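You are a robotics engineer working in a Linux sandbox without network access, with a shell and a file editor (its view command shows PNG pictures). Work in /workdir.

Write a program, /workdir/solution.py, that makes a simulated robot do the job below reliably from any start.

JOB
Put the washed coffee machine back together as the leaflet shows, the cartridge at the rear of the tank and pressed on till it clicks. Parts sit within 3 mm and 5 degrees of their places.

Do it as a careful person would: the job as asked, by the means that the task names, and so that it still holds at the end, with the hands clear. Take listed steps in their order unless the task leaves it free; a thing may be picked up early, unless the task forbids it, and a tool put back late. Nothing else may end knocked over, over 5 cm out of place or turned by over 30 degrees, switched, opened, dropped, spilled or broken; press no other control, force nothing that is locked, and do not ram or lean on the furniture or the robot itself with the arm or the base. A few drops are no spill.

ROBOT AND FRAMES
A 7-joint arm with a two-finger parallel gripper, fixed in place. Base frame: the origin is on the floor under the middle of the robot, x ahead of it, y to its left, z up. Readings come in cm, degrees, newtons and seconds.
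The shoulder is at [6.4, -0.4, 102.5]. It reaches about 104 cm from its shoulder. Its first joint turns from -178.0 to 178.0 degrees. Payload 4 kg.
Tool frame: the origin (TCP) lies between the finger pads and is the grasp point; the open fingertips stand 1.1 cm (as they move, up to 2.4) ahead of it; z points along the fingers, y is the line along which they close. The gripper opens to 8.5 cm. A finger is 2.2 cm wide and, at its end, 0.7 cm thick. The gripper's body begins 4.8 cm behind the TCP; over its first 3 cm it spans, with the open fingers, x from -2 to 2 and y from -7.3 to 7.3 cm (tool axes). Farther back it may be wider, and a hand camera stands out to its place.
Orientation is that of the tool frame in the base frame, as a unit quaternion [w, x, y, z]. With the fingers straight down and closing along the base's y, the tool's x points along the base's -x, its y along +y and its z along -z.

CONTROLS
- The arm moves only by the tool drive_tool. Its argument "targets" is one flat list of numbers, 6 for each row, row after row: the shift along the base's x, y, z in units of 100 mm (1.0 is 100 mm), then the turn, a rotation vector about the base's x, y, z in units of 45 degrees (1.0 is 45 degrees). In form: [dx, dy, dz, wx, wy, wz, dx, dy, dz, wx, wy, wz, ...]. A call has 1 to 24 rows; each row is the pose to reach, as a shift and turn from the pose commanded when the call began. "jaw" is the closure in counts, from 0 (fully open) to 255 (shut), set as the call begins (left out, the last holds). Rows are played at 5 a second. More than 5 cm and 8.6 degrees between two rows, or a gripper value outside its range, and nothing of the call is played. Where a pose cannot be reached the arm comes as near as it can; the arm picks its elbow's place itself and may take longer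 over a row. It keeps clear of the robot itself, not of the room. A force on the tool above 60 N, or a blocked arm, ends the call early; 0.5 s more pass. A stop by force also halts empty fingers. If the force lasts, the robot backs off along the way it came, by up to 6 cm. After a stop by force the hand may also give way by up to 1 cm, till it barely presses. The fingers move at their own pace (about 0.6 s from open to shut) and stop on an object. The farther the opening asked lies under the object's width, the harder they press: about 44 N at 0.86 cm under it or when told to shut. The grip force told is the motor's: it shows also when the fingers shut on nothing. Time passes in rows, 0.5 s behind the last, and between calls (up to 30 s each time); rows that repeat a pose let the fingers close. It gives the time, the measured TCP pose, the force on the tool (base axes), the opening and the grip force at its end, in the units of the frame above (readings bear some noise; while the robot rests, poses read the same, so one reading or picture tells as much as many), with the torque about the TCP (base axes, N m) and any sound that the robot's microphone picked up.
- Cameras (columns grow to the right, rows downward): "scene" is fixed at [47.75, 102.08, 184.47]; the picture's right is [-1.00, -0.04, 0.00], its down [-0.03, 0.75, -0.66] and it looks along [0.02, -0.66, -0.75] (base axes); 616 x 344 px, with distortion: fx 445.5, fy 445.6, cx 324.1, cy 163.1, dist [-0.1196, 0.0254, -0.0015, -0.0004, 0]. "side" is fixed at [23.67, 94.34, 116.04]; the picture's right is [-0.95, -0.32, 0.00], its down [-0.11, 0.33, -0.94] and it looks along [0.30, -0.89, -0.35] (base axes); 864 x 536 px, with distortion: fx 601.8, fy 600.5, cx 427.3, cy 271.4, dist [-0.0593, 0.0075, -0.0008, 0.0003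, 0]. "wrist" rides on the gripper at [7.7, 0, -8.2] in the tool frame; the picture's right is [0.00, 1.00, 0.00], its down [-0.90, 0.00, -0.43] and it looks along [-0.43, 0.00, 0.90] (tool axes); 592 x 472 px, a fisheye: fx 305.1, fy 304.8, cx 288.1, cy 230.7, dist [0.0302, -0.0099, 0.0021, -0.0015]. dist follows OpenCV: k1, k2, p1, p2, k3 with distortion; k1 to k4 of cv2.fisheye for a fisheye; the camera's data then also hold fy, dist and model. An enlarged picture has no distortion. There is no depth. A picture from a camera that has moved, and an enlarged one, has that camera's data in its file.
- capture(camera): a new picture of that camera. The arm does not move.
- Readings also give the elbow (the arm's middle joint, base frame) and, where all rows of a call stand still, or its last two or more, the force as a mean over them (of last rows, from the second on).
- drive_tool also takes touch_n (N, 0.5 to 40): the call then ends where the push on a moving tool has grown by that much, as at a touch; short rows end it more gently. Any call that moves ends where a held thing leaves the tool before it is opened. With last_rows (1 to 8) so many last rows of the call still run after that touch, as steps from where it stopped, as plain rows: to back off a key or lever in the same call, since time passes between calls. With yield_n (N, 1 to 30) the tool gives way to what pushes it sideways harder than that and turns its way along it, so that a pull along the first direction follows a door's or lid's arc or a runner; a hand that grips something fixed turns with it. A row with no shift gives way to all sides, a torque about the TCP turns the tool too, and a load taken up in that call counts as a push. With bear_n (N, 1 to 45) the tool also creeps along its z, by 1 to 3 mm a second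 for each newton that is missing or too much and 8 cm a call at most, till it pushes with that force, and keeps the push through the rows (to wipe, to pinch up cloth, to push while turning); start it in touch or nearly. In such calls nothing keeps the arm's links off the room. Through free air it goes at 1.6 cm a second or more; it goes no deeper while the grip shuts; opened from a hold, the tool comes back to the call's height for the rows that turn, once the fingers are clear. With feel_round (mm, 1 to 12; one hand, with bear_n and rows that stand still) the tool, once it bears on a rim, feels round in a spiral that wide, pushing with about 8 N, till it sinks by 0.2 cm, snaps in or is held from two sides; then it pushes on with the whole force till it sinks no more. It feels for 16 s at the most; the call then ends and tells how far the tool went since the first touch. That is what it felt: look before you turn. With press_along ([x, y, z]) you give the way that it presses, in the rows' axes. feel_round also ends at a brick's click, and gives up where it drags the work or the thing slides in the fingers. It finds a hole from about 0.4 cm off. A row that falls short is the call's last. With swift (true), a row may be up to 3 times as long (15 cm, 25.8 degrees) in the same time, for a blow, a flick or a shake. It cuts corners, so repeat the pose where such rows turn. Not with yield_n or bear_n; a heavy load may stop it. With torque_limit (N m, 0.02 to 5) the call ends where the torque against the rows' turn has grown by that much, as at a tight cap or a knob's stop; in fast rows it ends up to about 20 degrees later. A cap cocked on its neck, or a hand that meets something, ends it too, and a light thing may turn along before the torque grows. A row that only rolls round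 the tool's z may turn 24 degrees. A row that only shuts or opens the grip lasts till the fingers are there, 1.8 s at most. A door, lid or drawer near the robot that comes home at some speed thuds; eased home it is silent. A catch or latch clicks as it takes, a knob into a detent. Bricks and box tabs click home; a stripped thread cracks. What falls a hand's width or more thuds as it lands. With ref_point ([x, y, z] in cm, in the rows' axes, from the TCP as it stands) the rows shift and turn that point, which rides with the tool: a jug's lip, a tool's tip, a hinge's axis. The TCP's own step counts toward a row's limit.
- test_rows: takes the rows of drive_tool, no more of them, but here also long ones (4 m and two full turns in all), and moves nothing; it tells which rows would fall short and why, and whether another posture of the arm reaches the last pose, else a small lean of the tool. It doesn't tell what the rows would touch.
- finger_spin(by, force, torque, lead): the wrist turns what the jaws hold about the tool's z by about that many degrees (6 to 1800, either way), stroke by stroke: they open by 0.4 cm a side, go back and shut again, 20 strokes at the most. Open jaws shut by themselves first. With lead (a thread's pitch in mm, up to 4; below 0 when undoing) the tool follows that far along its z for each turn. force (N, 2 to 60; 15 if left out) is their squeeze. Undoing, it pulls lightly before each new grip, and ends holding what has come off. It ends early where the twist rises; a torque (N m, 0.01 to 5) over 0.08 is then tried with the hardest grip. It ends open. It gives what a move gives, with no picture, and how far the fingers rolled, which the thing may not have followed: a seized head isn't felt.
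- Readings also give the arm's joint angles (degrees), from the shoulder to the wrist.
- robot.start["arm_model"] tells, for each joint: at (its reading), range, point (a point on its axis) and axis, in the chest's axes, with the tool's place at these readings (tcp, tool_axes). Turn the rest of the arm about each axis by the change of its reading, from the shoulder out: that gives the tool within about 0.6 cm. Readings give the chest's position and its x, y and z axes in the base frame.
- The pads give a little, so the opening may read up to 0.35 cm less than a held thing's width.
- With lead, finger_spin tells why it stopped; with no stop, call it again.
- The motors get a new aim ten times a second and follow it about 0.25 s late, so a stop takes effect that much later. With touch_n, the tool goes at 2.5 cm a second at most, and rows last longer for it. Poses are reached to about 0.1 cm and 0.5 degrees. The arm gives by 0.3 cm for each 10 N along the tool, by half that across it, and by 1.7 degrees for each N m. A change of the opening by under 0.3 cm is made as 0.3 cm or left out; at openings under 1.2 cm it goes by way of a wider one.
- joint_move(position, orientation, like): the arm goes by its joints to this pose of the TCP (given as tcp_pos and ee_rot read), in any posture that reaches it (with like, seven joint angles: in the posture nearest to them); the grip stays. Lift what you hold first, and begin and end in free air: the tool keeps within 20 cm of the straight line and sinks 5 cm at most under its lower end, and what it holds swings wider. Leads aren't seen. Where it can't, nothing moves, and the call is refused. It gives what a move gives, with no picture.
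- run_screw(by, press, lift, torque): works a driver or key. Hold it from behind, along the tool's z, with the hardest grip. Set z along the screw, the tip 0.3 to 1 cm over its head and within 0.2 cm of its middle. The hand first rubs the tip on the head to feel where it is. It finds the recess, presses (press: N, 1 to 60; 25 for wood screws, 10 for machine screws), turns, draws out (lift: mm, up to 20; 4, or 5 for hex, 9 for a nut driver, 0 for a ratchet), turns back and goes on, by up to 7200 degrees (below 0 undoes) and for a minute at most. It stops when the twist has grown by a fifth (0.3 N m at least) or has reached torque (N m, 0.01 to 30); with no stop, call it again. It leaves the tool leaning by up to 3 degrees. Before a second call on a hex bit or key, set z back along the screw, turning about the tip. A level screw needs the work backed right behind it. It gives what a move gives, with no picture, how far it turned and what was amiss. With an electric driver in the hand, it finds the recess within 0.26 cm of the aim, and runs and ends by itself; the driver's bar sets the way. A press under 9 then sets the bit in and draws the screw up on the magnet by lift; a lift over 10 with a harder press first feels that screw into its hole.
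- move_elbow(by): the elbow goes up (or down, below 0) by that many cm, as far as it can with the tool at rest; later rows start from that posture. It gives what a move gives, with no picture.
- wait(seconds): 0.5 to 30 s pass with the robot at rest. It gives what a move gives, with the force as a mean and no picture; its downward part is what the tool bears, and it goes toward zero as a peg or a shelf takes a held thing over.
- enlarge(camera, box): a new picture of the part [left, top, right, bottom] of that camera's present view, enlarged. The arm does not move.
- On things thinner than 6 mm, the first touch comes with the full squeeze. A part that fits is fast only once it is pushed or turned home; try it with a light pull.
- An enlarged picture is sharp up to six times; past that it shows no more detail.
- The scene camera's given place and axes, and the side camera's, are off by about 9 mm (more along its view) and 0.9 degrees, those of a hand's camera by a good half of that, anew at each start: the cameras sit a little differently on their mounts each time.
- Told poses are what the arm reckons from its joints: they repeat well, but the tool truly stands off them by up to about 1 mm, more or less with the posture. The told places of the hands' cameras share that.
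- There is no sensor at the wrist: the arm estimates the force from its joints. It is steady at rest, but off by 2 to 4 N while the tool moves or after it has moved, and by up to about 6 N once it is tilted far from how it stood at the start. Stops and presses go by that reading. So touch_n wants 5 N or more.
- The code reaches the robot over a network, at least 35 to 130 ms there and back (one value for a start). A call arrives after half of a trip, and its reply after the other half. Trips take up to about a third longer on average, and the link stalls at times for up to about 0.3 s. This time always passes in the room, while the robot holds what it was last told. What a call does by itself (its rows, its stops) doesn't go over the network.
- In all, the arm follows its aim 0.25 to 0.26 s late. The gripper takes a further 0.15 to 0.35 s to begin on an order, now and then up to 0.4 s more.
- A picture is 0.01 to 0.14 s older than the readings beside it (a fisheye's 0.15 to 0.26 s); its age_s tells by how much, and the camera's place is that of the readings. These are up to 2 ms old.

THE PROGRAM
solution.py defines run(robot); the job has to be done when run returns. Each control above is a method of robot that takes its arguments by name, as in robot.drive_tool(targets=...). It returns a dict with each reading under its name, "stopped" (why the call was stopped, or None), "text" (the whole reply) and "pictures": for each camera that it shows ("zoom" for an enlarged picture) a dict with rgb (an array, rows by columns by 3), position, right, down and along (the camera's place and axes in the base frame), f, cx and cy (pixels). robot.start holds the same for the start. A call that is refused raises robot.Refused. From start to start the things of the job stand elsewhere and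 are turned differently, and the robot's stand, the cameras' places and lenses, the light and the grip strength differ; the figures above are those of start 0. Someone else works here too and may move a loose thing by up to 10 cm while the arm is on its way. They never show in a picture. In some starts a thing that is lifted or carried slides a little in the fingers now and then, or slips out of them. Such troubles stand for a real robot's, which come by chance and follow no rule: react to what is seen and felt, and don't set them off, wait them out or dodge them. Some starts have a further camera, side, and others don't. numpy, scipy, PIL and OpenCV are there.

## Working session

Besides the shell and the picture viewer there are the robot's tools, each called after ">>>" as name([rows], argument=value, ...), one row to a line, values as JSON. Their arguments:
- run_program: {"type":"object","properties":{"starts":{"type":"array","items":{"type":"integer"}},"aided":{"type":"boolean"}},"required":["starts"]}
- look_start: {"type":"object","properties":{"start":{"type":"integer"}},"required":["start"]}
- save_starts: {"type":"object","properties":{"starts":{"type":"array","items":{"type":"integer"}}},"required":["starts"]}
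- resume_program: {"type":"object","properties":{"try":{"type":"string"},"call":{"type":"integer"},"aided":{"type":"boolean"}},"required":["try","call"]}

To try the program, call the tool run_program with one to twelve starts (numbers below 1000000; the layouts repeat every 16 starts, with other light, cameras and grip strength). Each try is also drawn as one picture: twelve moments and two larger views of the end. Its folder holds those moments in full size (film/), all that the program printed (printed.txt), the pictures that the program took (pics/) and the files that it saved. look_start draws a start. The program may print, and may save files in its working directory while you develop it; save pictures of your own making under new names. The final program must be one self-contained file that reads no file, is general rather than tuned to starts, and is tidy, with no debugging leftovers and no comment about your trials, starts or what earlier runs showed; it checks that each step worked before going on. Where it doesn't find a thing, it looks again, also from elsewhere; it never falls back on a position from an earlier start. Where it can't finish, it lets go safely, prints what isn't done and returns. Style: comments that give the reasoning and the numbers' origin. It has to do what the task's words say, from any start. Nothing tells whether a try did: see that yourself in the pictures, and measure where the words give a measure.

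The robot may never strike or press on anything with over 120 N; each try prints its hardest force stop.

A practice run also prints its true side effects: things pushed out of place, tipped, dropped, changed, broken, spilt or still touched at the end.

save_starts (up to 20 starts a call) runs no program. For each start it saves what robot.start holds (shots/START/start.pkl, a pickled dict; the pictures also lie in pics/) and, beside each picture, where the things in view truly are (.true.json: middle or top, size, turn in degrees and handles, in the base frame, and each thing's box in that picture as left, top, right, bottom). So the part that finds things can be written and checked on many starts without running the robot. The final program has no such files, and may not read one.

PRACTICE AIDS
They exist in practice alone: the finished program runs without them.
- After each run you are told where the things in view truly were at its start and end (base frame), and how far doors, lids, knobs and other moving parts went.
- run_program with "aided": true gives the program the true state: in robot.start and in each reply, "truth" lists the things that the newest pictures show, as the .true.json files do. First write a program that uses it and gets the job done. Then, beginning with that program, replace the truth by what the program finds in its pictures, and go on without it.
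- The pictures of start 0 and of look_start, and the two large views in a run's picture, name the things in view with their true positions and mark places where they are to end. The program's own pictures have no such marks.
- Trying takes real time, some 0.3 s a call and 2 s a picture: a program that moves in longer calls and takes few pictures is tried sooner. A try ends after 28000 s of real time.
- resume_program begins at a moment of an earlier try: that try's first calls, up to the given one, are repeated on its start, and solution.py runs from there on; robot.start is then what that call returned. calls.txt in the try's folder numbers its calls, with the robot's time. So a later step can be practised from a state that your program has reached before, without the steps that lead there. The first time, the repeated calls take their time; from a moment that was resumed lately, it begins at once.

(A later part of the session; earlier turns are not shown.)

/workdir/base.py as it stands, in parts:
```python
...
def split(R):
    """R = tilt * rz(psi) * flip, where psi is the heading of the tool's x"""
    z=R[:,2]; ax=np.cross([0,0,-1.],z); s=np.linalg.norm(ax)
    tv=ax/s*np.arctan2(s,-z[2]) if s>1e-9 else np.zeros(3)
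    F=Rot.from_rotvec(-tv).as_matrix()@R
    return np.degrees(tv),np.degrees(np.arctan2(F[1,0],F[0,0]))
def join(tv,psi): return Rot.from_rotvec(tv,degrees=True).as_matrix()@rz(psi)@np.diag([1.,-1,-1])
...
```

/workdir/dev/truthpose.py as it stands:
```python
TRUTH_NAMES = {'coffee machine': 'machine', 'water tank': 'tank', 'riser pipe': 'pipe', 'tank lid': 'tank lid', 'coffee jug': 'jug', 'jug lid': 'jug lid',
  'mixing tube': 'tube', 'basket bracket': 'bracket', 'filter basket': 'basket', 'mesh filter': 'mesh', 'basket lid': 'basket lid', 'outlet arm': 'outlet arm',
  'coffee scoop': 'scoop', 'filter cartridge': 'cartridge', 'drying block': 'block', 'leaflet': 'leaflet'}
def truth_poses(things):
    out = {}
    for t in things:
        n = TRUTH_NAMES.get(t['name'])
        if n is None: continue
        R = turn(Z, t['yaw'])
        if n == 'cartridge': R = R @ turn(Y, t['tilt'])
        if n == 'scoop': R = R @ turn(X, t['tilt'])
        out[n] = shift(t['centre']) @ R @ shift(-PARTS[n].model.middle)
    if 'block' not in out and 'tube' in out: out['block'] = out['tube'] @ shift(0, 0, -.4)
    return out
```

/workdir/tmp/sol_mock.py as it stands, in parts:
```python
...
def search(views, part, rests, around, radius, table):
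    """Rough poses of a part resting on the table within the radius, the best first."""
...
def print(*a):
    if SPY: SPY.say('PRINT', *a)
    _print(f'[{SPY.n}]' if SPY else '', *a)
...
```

```bash
cd /workdir; W=190 ./lg 023_start1023 105 215 'view|travel|fit|> |joint' | cut -c1-180 | grep -v "drive 1 \|jaw"
```

```text
[ 105 210.3] . drive 10 {'touch_n': 7.0} [60.45 30.67 77.01] F [ 0.8 -0.4 0.6] w 2.33 q [ 17 54 3 111 52 -41 -25] 
[ 107 213.7] . drive 4 [60.46 30.67 78.24] F [ 0.8 0.9 -0.9] w 1.29 q [ 17 52 2 111 53 -40 -26] 
[ 108 213.7] < take cartridge: d[-0.11 -0.02 0.01] yaw 0.0 tilt 89.8/90; machine: d[-0.03 0.06 0.05] yaw -0.0 tilt 0.0/0 (2.4s)
[ 108 213.7] < next_step machine[40 c2.1] grips [-0.15 -0.01 7.42]a90w1.3/c0.0 (0.1s)
[ 109 217.9] . drive 12 [ 68.46 32.9 117.61] F [ 0.8 -0.4 -0.7] w 1.29 q [ 16 24 1 102 52 -39 -25] 
[ 114 231.1] . drive 3 {'touch_n': 12.0} [ 70.6 18.69 105.55] F [ 1. -0.5 0.2] w 1.29 q [ -2 51 -2 38 -38 90 -91] 
[ 115 231.1] < settle 0.8268216106350774 tank: d[-0.01 0. 0.05] yaw 0.0 tilt 0.0/0 (0.1s)
[ 115 231.1] < line_up None cartridge: d[-0.05 0.16 -0.19] yaw 0.0 tilt 2.3/0; tank: d[-0.01 0. 0.05] yaw 0.0 tilt 0.0/0 (0.2s)
[ 116 232.6] . drive 3 [ 70.64 18.67 106.01] F [ 0.8 -0.1 1.2] w 1.29 q [ -1 51 -1 36 -36 91 -92] 
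[ 117 232.6] < settle 0.814113900657596 tank: d[ 0. -0.01 0.05] yaw 0.1 tilt 0.0/0 (0.0s)
[ 117 232.6] < line_up None cartridge: d[-0.09 0.15 -0.1 ] yaw 0.0 tilt 0.3/2; tank: d[ 0. -0.01 0.05] yaw 0.1 tilt 0.0/0 (0.2s)
[ 118 234.1] . drive 3 [ 70.56 18.61 105.91] F [ 0.8 -0.4 1.6] w 1.29 q [ -1 51 -1 36 -36 91 -92] 
[ 119 239.5] . drive 24 {'touch_n': 7.0} [ 70.55 18.65 100.17] F [0.5 0.7 1. ] w 1.29 q [ -1 52 -2 45 -36 84 -86] 
[ 120 243.9] . drive 19 {'touch_n': 7.0} [70.59 18.67 95.77] F [-0.8 -1.3 5.6] w 1.29 q [ 0 53 0 52 -39 78 -81] 
[ 121 245.9] . drive 9 {'touch_n': 7.0} [70.6 18.64 95.77] F [-0.1 -0.9 2.7] w 1.29 q [ 0 53 0 51 -39 78 -81] TOUCH@7
[ 121 245.9] < lower 0 (0.0s)
[ 122 248.1] . drive 8 {'bear_n': 12, 'press_along': [0, 0, -1]} [70.6 18.6 95.8] F [-1.09 -0.05 10.1 ] w 1.29 q [ 0 53 0 51 -39 78 -81] 
[ 123 250.3] . drive 8 {'bear_n': 17, 'press_along': [0, 0, -1]} [70.67 18.6 95.75] F [-2.26 -0.48 15.73] w 1.29 q [ 0 53 0 51 -39 78 -81] 
[ 124 252.5] . drive 8 {'bear_n': 22, 'press_along': [0, 0, -1]} [70.66 18.59 95.74] F [-2.26 -0.77 20.72] w 1.33 q [ -1 53 0 52 -39 78 -80] 
[ 125 254.7] . drive 8 {'bear_n': 27, 'press_along': [0, 0, -1]} [70.77 18.59 95.72] F [-3. -1.27 25.47] w 1.33 q [ -1 53 0 52 -39 78 -80] 
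[ 126 271.6] . drive 8 {'bear_n': 33, 'press_along': [0, 0, -1], 'feel_round': 4} [70.76 18.72 95.6 ] F [-0.38 -0.08 9.54] w 1.29 q [ 0 53 0 51 -38 78 -82] 
[ 127 273.7] . drive 8 {'bear_n': 39, 'press_along': [0, 0, -1]} [70.84 18.99 94.68] F [-2.7 -1.2 27.79] w 1.33 q [ 0 54 -1 52 -39 76 -80] 
[ 128 275.9] . drive 8 {'bear_n': 45, 'press_along': [0, 0, -1]} [70.89 18.95 94.18] F [-5.73 -3.35 41.16] w 1.33 q [ 0 54 0 52 -39 76 -80] 
[ 129 278.1] . drive 8 {'bear_n': 5, 'press_along': [0, 0, -1]} [70.79 18.91 94.2 ] F [-0.78 -0.74 13.44] w 1.29 q [ 0 54 0 52 -38 77 -80] 
[ 129 278.1] < press False (0.0s)
[ 130 283.6] . drive 14 {'touch_n': 20} [ 70.6 18.51 105.78] F [ 0.5 -0.3 0.9] w 1.29 q [ 0 51 0 36 -37 92 -91] 
[ 130 283.6] <! put Trouble("the cartridge doesn't click")
[ 130 283.6] PRINT Trying again: the cartridge doesn't click.
[ 130 283.6] < next_step machine[37 c2.0] grips [-0.17 0.03 7.72]a90w1.3/c0.0 (0.1s)
[ 134 285.5] < settle 0.8394331974689736 tank: d[-0.14 -0. 0.05] yaw 0.2 tilt 0.0/0 (0.1s)
[ 134 285.5] < line_up None cartridge: d[-0.06 0.33 -1.82] yaw 0.0 tilt 0.4/3; tank: d[-0.14 -0. 0.05] yaw 0.2 tilt 0.0/0 (0.3s)
[ 135 287.1] . drive 3 [ 70.6 18.7 105.97] F [-1. -0.2 0.6] w 1.29 q [ 0 52 0 35 -38 93 -92] 
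[ 136 292.5] . drive 24 {'touch_n': 7.0} [ 70.53 18.66 100.22] F [ 0.3 -0.1 1.1] w 1.29 q [ 0 51 0 47 -38 83 -85] 
[ 137 296.9] . drive 19 {'touch_n': 7.0} [70.51 18.62 95.52] F [0. 1.5 1. ] w 1.29 q [ 0 53 0 51 -38 78 -81] 
[ 138 299.3] . drive 9 {'touch_n': 7.0} [70.53 18.6 94.88] F [1.5 0.1 1.9] w 1.29 q [ -1 54 -1 51 -38 78 -80] 
[ 138 299.3] < lower 0 (0.0s)
[ 139 301.5] . drive 8 {'bear_n': 12, 'press_along': [0, 0, -1]} [70.59 18.59 94.18] F [-0.21 -0.72 7.29] w 1.29 q [ -1 54 -1 52 -38 77 -79] 
[ 140 303.7] . drive 8 {'bear_n': 17, 'press_along': [0, 0, -1]} [70.6 18.6 94.18] F [-0.95 -1.89 15.61] w 1.29 q [ -1 54 -1 52 -38 77 -79] 
[ 141 305.9] . drive 8 {'bear_n': 22, 'press_along': [0, 0, -1]} [70.62 18.61 94.17] F [-1.89 -2.5 20.86] w 1.29 q [ -1 54 -1 52 -39 77 -79] 
[ 142 308.0] . drive 8 {'bear_n': 27, 'press_along': [0, 0, -1]} [70.63 18.63 94.17] F [-3.02 -3.05 26. ] w 1.29 q [ -1 54 -1 52 -39 77 -79] 
[ 143 319.2] . drive 8 {'bear_n': 33, 'press_along': [0, 0, -1], 'feel_round': 4} [71.15 17.91 94.24] F [-0.83 -0.39 9.9 ] w 1.29 q [ -1 52 0 55 -39 73 -81] 
[ 144 321.4] . drive 8 {'bear_n': 39, 'press_along': [0, 0, -1]} [71.16 17.91 94.2 ] F [-3.91 -2.36 30.79] w 1.29 q [ -1 52 0 55 -39 73 -81] 
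[ 145 323.6] . drive 8 {'bear_n': 45, 'press_along': [0, 0, -1]} [71.16 17.91 94.19] F [-7.09 -3.28 43.63] w 1.29 q [ -1 52 0 55 -39 73 -81] 
[ 146 325.9] . drive 8 {'bear_n': 5, 'press_along': [0, 0, -1]} [71.11 17.92 94.24] F [-0.54 -0.7 13.4 ] w 1.29 q [ -1 52 0 55 -39 73 -81] 
[ 146 325.9] < press False (0.0s)
[ 147 331.3] . drive 14 {'touch_n': 20} [ 70.53 18.66 105.67] F [-1.2 0.5 1.5] w 1.29 q [ 0 51 0 36 -37 92 -92] 
[ 147 331.3] <! put Trouble("the cartridge doesn't click")
[ 147 331.3] PRINT Trying again: the cartridge doesn't click.
[ 147 331.3] < next_step t[37 c0.4] t[37 c0.4] machine[37 c2.0] grips [-0.17 0.03 7.72]a90w1.3/c0.0 [-0.17 0.03 7.72]a90w1.3/c0.0 (2.3s)
[ 148 334.9] . drive 2 [ 70.4 18.68 109.24] F [-0.6 0.5 0.3] w 1.29 q [ 0 52 0 28 -38 98 -97] 
[ 152 348.1] . drive 8 {'touch_n': 12.0} [59.25 21.01 84.88] F [0.3 0.3 1.7] w 1.29 q [ 0 47 -3 88 -45 53 -62] 
[ 153 348.1] < line_up None cartridge: d[-0.11 0.94 -1.34] yaw 0.0 tilt 12.1/1; tank: d[-0.14 -0. 0.05] yaw 0.2 tilt 0.0/0 (0.2s)
[ 153 348.1] <! put Trouble('the cartridge is 0.3 cm and 12 degrees off its line')
[ 153 348.1] PRINT Trying again: the cartridge is 0.3 cm and 12 degrees off its line.
[ 153 348.1] < next_step machine[25 c2.4] grips [-0.34 0.06 7.35]a91w1.3/c0.0 (0.1s)
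[ 154 351.0] . drive 8 [ 59.33 21.05 109.05] F [0.6 0.5 0. ] w 1.29 q [ 3 32 1 67 -38 82 -86] 
[ 159 354.7] < settle 0.8544046889476173 tank: d[-0.11 0.09 0.05] yaw 0.2 tilt 0.0/0 (0.1s)
[ 159 354.7] < line_up None cartridge: d[-0.06 1.2 -1.22] yaw 0.0 tilt 7.3/13; tank: d[-0.11 0.09 0.05] yaw 0.2 tilt 0.0/0 (0.4s)
[ 160 356.7] . drive 4 [ 70.51 19.15 105.91] F [-0.8 1.7 -0.1] w 1.29 q [ 10 54 4 22 -21 100 -102] 
[ 161 356.7] < settle 0.8203219187258629 tank: d[ 0. -0.02 0.05] yaw 0.2 tilt 0.0/0 (0.0s)
[ 161 356.7] < line_up None cartridge: d[-0.05 0.95 -1.47] yaw 0.0 tilt 0.1/21; tank: d[ 0. -0.02 0.05] yaw 0.2 tilt 0.0/0 (0.3s)
[ 162 358.3] . drive 3 [ 70.58 19.11 105.72] F [-0.2 2. 0. ] w 1.29 q [ 10 54 4 22 -21 100 -101] 
[ 163 363.7] . drive 24 {'touch_n': 7.0} [70.67 19.04 99.97] F [-1.1 1.3 0.9] w 1.29 q [ 10 52 4 37 -21 87 -96] 
[ 164 368.1] . drive 19 {'touch_n': 7.0} [70.66 19.11 95.64] F [ 0.4 -0.4 5. ] w 1.29 q [ 10 52 4 44 -20 80 -95] 
[ 165 370.4] . drive 9 {'touch_n': 7.0} [70.59 19.18 95.56] F [-0.6 0.6 1.3] w 1.29 q [ 10 51 4 45 -21 79 -94] TOUCH@9
[ 165 370.4] < lower 0 (0.0s)
[ 166 372.6] . drive 8 {'bear_n': 12, 'press_along': [0, 0, -1]} [70.66 19.38 95.49] F [-1.62 1.24 9.61] w 1.29 q [ 10 51 4 46 -21 79 -94] 
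[ 167 374.8] . drive 8 {'bear_n': 17, 'press_along': [0, 0, -1]} [70.61 19.67 95.35] F [-1.98 4.54 15.09] w 1.29 q [ 10 51 4 46 -21 78 -93] 
[ 168 377.0] . drive 8 {'bear_n': 22, 'press_along': [0, 0, -1]} [70.63 19.77 95.28] F [-3.31 5.18 20.45] w 1.29 q [ 10 51 4 47 -21 77 -93] 
[ 169 379.2] . drive 8 {'bear_n': 27, 'press_along': [0, 0, -1]} [70.65 19.76 95.26] F [-5.08 4.34 25.82] w 1.29 q [ 10 51 4 47 -22 77 -93] 
[ 170 396.0] . drive 8 {'bear_n': 33, 'press_along': [0, 0, -1], 'feel_round': 4} [70.49 19.29 95.42] F [-2.21 2.03 11.03] w 1.29 q [ 10 50 4 48 -20 76 -92] 
[ 171 398.2] . drive 8 {'bear_n': 39, 'press_along': [0, 0, -1]} [70.51 19.78 94.99] F [-1.98 8.97 29.41] w 1.29 q [ 10 50 4 50 -21 74 -91] 
[ 172 400.9] . drive 8 {'bear_n': 45, 'press_along': [0, 0, -1]} [70.61 19.77 94.97] F [-6.26 8.32 43.25] w 1.29 q [ 10 50 4 50 -21 74 -91] stopped in row 8: the arm was blocked; t
[ 173 403.1] . drive 8 {'bear_n': 5, 'press_along': [0, 0, -1]} [70.6 19.77 94.97] F [0.22 0.59 4.27] w 1.29 q [ 10 50 4 50 -21 74 -91] 
[ 173 403.1] < press False (0.0s)
[ 174 408.2] . drive 13 {'touch_n': 20} [ 70.61 19.06 105.51] F [0.4 0.7 1.2] w 1.29 q [ 10 54 5 23 -21 99 -101] 
[ 174 408.2] <! put Trouble("the cartridge doesn't click")
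[ 174 408.2] PRINT Trying again: the cartridge doesn't click.
[ 174 408.2] < next_step machine[17 c2.7] grips [-0.48 0.05 7.19]a91w1.3/c0.0 (0.1s)
[ 179 410.8] < settle 0.8286871444616837 tank: d[0.07 0.05 0.05] yaw 0.3 tilt 0.0/0 (0.0s)
[ 179 410.8] < line_up None cartridge: d[ 0.03 -0.22 -1.64] yaw 0.0 tilt 20.7/27; tank: d[0.07 0.05 0.05] yaw 0.3 tilt 0.0/0 (0.3s)
[ 179 410.8] <! put Trouble('the cartridge is 0.8 cm and 21 degrees off its line')
[ 179 410.8] PRINT Trying again: the cartridge is 0.8 cm and 21 degrees off its line.
[ 179 410.8] < next_step t[38 c0.4] t[30 c0.2] machine[30 c2.2] grips [-0.14 0.08 7.12]a90w1.3/c0.0 [0.65 0. 6.97]a90w1.3/c0.1 (2.6s)
[ 180 415.2] . drive 2 [ 69.07 18.94 109.03] F [0.3 0.4 0.5] w 1.29 q [ 9 51 0 21 -17 103 -103] 
[ 183 427.0] . drive 7 {'touch_n': 12.0} [59.36 21.05 84.3 ] F [0.9 0.3 0.5] w 1.29 q [ 0 48 -4 88 -46 53 -60] 
[ 184 427.0] < line_up None cartridge: d[ 0.03 -0.06 -1.66] yaw 0.0 tilt 7.9/6; tank: d[0.07 0.05 0.05] yaw 0.3 tilt 0.0/0 (0.2s)
[ 185 428.6] . drive 4 [59.24 20.8 84.17] F [-0.4 -0.5 -0.3] w 1.29 q [ -7 51 -9 89 -51 54 -52] 
[ 186 428.6] < line_up None cartridge: d[-0.07 0.17 -1.57] yaw 0.0 tilt 0.3/2; tank: d[0.07 0.05 0.05] yaw 0.3 tilt 0.0/0 (0.1s)
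[ 187 430.1] . drive 3 [59.33 20.9 84.04] F [-0.5 0.2 0.1] w 1.29 q [ -7 51 -8 88 -51 55 -52] 
[ 188 431.5] . drive 4 {'touch_n': 7.0} [59.35 20.76 83.57] F [0.6 0.1 1.2] w 1.29 q [ -6 51 -8 88 -51 54 -52] 
[ 189 433.9] . drive 9 {'touch_n': 7.0} [59.23 20.83 82.41] F [-0.2 -0.1 0.8] w 1.29 q [ -7 53 -9 89 -52 53 -50] 
[ 189 433.9] < lower 0 (0.0s)
[ 191 438.5] . drive 9 [59.24 16.49 86.6 ] F [0.2 0.9 1. ] w 2.44 q [-10 48 -7 88 -49 60 -52] 
[ 192 438.5] < put cartridge: d[-0.02 0.09 0.1 ] yaw 0.0 tilt 0.0/0; machine: d[ 0.13 -0.09 0.05] yaw 0.1 tilt 0.0/0 (3.5s)
[ 192 438.5] < next_step t[30 c0.2] machine[30 c2.2] grips [0.65 0. 6.97]a90w1.3/c0.1 (1.4s)
[ 199 447.9] . drive 12 {'touch_n': 7.0} [59.35 20.86 85.33] F [-0.7 0.2 1.4] w 2.44 q [ 5 45 -1 85 -38 53 -71] 
[ 201 450.7] . drive 10 {'touch_n': 7.0} [59.28 22.17 83.15] F [0.1 0.3 1.3] w 2.44 q [ 6 47 -1 86 -39 50 -71] 
[ 203 454.1] . drive 4 [59.34 22.21 84.35] F [-0.8 1. 0.5] w 1.29 q [ 7 46 -1 85 -38 52 -72] 
[ 204 454.1] < take cartridge: d[-0.04 0.08 0.09] yaw 0.0 tilt 0.1/0; machine: d[ 0.13 -0.09 0.05] yaw 0.1 tilt 0.0/0 (1.8s)
[ 204 454.1] < next_step machine[30 c2.3] grips [0.65 0.03 6.98]a90w1.3/c0.0 (0.1s)
[ 205 456.8] . drive 8 [ 59.32 22.19 108.76] F [-0.1 -0.8 -0.1] w 1.29 q [ 9 32 4 62 -32 84 -93] 
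[ 209 460.1] < settle 0.8588150116902328 tank: d[-0.08 0.14 0.05] yaw 0.2 tilt 0.0/0 (0.0s)
[ 209 460.1] < line_up None cartridge: d[-0.02 0.07 0.06] yaw 0.0 tilt 0.1/0; tank: d[-0.08 0.14 0.05] yaw 0.2 tilt 0.0/0 (0.2s)
[ 210 461.6] . drive 3 [ 70.68 19.77 105.45] F [-0.4 0.2 0.3] w 1.29 q [ 4 53 2 29 -31 95 -98] 
[ 211 467.0] . drive 24 {'touch_n': 7.0} [70.62 19.78 99.65] F [-0.3 0.6 -0.1] w 1.29 q [ 4 52 2 41 -31 85 -92] 
[ 212 471.4] . drive 19 {'touch_n': 7.0} [70.6 19.72 95.29] F [-1.3 -0.6 6.3] w 1.29 q [ 3 53 0 48 -31 78 -88] 
[ 213 473.1] . drive 9 {'touch_n': 7.0} [70.66 19.8 95.27] F [-0.7 0.5 4.7] w 1.29 q [ 4 53 0 47 -30 79 -89] TOUCH@6
[ 213 473.1] < lower 0 (0.0s)
[ 214 475.3] . drive 8 {'bear_n': 12, 'press_along': [0, 0, -1]} [70.65 19.79 95.2 ] F [-1.72 -0.03 10.03] w 1.29 q [ 4 53 0 47 -30 79 -89] 
[ 215 477.4] . drive 8 {'bear_n': 17, 'press_along': [0, 0, -1]} [70.68 19.76 95.13] F [-2.15 -0.61 15.58] w 1.29 q [ 4 53 0 47 -30 79 -89] 
```

```bash
cd /workdir; cat > dev/t_press.py <<'E'
import glob,re
for f in sorted(glob.glob('/workdir/runs/01[67]*/log.txt')+glob.glob('/workdir/runs/02*/log.txt')):
    L=open(f).read().split('\n'); plan=lu=None
    for i,l in enumerate(L):
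        if '< next_step' in l: plan=l.split('next_step')[1].split()[0]+' '+l.split('grips')[1][:24]
        if '< line_up None cartridge' in l: lu=re.sub(r' +',' ',l.split('None')[1]).replace('yaw 0.0 ','')[11:75]
        if '> press' in l:
            j=i+1; zs=[]
            while '< press' not in L[j] and '<! press' not in L[j]:
                m=re.search(r"'bear_n': (\d+).*?\} \[(.*?)\]",L[j])
                if m: zs.append(m[1]+':'+m[2].split()[2][1:]+('*' if 'snap' in L[j] else ''))
                j+=1
            print(f.split('/')[-2][:3],f.split('start')[1][:-8],re.sub(' +',' ',plan)[7:36],'|',lu.split(';')[0],'|',' '.join(zs[-5:]),L[j].split()[-2])
E
python3 dev/t_press.py | grep -v "^023 1013" | cut -c1-170; cat tmp/mocks.txt
```

```text
016 0 [20 [-0.49 -0.02 6.9 ]a90w |  d[-0.03 -0. 0.05] tilt 0.4/0 | 12:5.24 17:5.05 22:4.6* 5:4.61 True
016 1 [20 [-0.44 0. 6.88]a90w |  d[ 0.06 0.06 -0.04] tilt 0.4/1 | 12:5.17 17:5. 22:4.52* 5:4.53 True
016 13 [10 [-0.33 0.01 6.12]a90w |  d[0.05 0.01 0.15] tilt 0.2/0 | 22:4.45 27:4.37 33:4.45 39:3.93* 5:3.94 True
016 2 [2 [-0.36 0. 6.32]a90w |  d[-0.12 -0.01 -0.19] tilt 0.3/2 | 12:4.35 17:3.93* 5:3.94 True
016 3 [20 [-0.45 0. 6.93]a90w |  d[ 0.01 0.11 -0.1 ] tilt 0.2/0 | 12:5.09 17:4.86 22:4.46* 5:4.47 True
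016 4 [20 [-0.46 0.02 6.9 ]a90w |  d[-0.03 0.13 -0.03] tilt 0.1/0 | 12:5.18 17:5.13 22:4.95 27:4.49* 5:4.5 True
016 7 [10 [-0.38 0. 6.15]a90w |  d[ 0.07 0.05 -0.04] tilt 0.2/0 | 12:4.52 17:4.37 22:3.89* 5:3.9 True
016 9 [11 [-0.34 -0. 6.12]a90w |  d[ 0.09 0.09 -0.09] tilt 0.2/0 | 12:4.28 17:3.81* 5:3.81 True
017 10 [1 [-0.17 0.01 6.15]a90w |  d[-0.15 0.1 -0.19] tilt 0.3/1 | 12:4.47 17:4.31 22:4.25 27:3.77* 5:3.79 True
017 11 [20 [-0.44 0.01 6.94]a90w |  d[ 0.12 0.06 -0.02] tilt 0.5/1 | 12:5.2 17:5.07 22:4.58* 5:4.59 True
017 12 [20 [-0.43 -0.02 6.92]a90w |  d[ 0.08 -0.07 -0.08] tilt 0.3/0 | 12:5.07 17:4.88 22:4.83 27:4.39* 5:4.39 True
017 15 [30 [-0.6 0.01 7. ]a90w |  d[-0.06 -0.07 0.01] tilt 0.3/0 | 12:5.02 17:4.54* 5:4.54 True
017 5 [2 [-0.28 0.03 6.26]a90w |  d[-0.14 0.01 -0.21] tilt 0.1/2 | 12:4.48 17:4.37 22:4.29 27:3.88* 5:3.9 True
017 6 [20 [-0.47 0.01 6.89]a90w |  d[-0.02 0.04 -0. ] tilt 0.4/0 | 27:4.89 33:4.94 39:4.49 45:4.46 5:4.49 False
017 6 [20 [-0.47 0.01 6.89]a90w |  d[-0.06 0.02 -0.14] tilt 0.1/0 | 12:4.51 17:4.48 22:4.34* 5:4.34 True
017 8 [2 [-0.37 -0.05 6.49]a90w |  d[-0.08 -0.04 -0.52] tilt 0.5/2 | 12:4.37 17:4.16 22:3.81* 5:3.82 True
021 1000 [1 [0.15 0.01 5.93]a90w1.3 |  d[0.21 0.11 0.11] tilt 0.4/1 | 17:4.79 22:4.78 27:4.77 33:3.82* 5:3.81 True
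021 1001 [8 [-0.57 0.01 6.24]a90w |  d[-0.17 -0.02 -0.34] tilt 0.2/2 | 22:4.15 27:4.1 33:4.19 39:3.65* 5:3.67 True
021 1002 [1 [0. 0.03 6.15]a90w1.3 |  d[0.08 0.02 0.07] tilt 0.5/0 | 12:4.54 17:4.47 22:4.04* 5:4.05 True
021 1005 [10 [-0.18 0.04 6.01]a90w |  d[0.04 0.07 0.23] tilt 0.3/0 | 22:4.47 27:4.39 33:4.44 39:3.93* 5:3.95 True
021 1007 [29 [ 0.48 -0.03 7.41]a90w |  d[-0.07 0.21 -0.47] tilt 0.1/1 | 17:5.34 22:5.33 27:5.32 33:4.57* 5:4.41 True
021 1008 [41 [ 0.18 -0.03 7.54]a90w |  d[ 0.02 -0.07 -0.11] tilt 0.3/1 | 22:5.13 27:5.06 33:5.02 39:4.36* 5:4.38 True
021 1010 [1 [-0.03 0.03 6.12]a90w |  d[0.01 0.1 0.03] tilt 0.3/1 | 12:4.57 17:4.43 22:4.35 27:3.91* 5:3.9 True
021 1011 [41 [0.27 0. 7.47]a90w1.3 |  d[ 0.02 0.01 -0.14] tilt 0.2/1 | 17:5.12 22:4.93 27:4.8 33:4.51* 5:4.5 True
022 1016 [1 [0.01 0.01 6.11]a90w1.3 |  d[ 0.23 -0.04 -0.07] tilt 0.2/1 | 12:4.34 17:3.91* 5:3.91 True
022 1017 [10 [-0.22 0.03 6.01]a90w |  d[ 0.03 -0.01 0.17] tilt 0.2/0 | 12:4.62 17:4.57 22:4.43 27:3.98* 5:3.99 True
022 1018 [0 [0.02 0.02 6.14]a90w1.3 |  d[ 0.15 -0.02 -0.09] tilt 0.1/0 | 12:4.49 17:4.32 22:3.9* 5:3.91 True
022 1020 [20 [-0.39 0.01 6.86]a90w |  d[0.09 0.08 0.08] tilt 0.3/1 | 22:5.06 27:4.97 33:5.04 39:4.48* 5:4.5 True
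022 1021 [20 [0.62 0.02 7.49]a90w1.3 |  d[ 0.04 -0.01 -0.04] tilt 1.1/1 | 12:5.73 17:5.55 22:5.44 27:5.01* 5:5.04 True
022 1024 [10 [-0.44 -0.04 6.14]a90w |  d[ 0.16 -0.09 0.2 ] tilt 0.4/0 | 12:4.41 17:3.93* 5:3.94 True
022 1025 [20 [-0.47 -0. 6.84]a90w |  d[ 0.12 -0.1 -0.23] tilt 0.3/0 | 12:4.94 17:4.77 22:4.3* 5:4.32 True
022 1026 [1 [-0.24 -0.02 6.18]a90w |  d[ 0.18 -0.09 0.24] tilt 0.2/1 | 17:6.91 22:6.91 27:6.91 33:5.69* 5:5.68 True
023 1009 [20 [-0.47 0.02 6.88]a90w |  d[0.05 0.1 0.05] tilt 0.2/0 | 12:5.19 17:5.15 22:4.99 27:4.5* 5:4.52 True
023 1012 [20 [-0.5 -0.02 6.89]a90w |  d[-0.06 -0.08 -0.07] tilt 0.2/0 | 12:5.01 17:4.91 22:4.51* 5:4.52 True
023 1015 [10 [-0.39 0.02 6.13]a90w |  d[-0.08 -0.04 0. ] tilt 0.3/0 | 12:4.35 17:3.91* 5:3.91 True
023 1022 [9 [-0.31 0. 6.15]a90w |  d[-0.15 -0.04 -0.04] tilt 0.1/0 | 12:4.43 17:3.93* 5:3.93 True
023 1023 [40 [-0.15 -0.01 7.42]a90w |  d[-0.09 0.15 -0.1 ] tilt 0.3/2 | 27:5.72 33:5.6 39:4.68 45:4.18 5:4.2 False
023 1023 [37 [-0.17 0.03 7.72]a90w |  d[-0.06 0.33 -1.82] tilt 0.4/3 | 27:4.17 33:4.24 39:4.2 45:4.19 5:4.24 False
023 1023 [25 [-0.34 0.06 7.35]a91w |  d[-0.05 0.95 -1.47] tilt 0.1/21 | 27:5.26 33:5.42 39:4.99 45:4.97 5:4.97 False
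023 1023 [30 [0.65 0.03 6.98]a90w1.3 |  d[-0.02 0.07 0.06] tilt 0.1/0 | 12:5.2 17:5.13 22:4.96 27:4.5* 5:4.51 True
023 1027 [20 [-0.49 -0. 6.92]a90w |  d[ 0.05 0.03 -0.05] tilt 0.4/0 | 12:5.2 17:5.07 22:4.97 27:4.52* 5:4.52 True
023 1030 [1 [-0.1 0.02 6.14]a90w |  d[0.01 0.03 0.06] tilt 0.1/0 | 12:4.64 17:4.47 22:4.04* 5:4.05 True
023 1034 [0 [-0. 0.05 6.11]a90w |  d[ 0.05 0.17 -0. ] tilt 0.2/0 | 12:4.39 17:4.3 22:3.9* 5:3.9 True
023 1037 [10 [-0.41 -0.01 6.15]a90w |  d[-0.08 -0.08 0.06] tilt 0.2/0 | 12:4.58 17:4.44 22:3.98* 5:3.99 True
100:       1 100 calls 312 pics 144 sim 698 real 59
101:       1 101 calls 331 pics 151 sim 730 real 80
102:       1 102 calls 337 pics 155 sim 757 real 78
103:       1 103 calls 329 pics 150 sim 726 real 74
```

```bash
cd /workdir && cat tmp/mocks.txt | tail -40; ps aux | grep -c mock.py; wc -l src/*.py
```

```text
100:       1 100 calls 312 pics 144 sim 698 real 59
101:       1 101 calls 331 pics 151 sim 730 real 80
102:       1 102 calls 337 pics 155 sim 757 real 78
103:       1 103 calls 329 pics 150 sim 726 real 74
6
   241 src/a_geometry.py
   240 src/b_parts.py
   480 src/c_vision.py
   220 src/d_arm.py
   174 src/e_scene.py
   242 src/f_plan.py
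   422 src/g_look.py
   396 src/h_job.py
  2415 total
```

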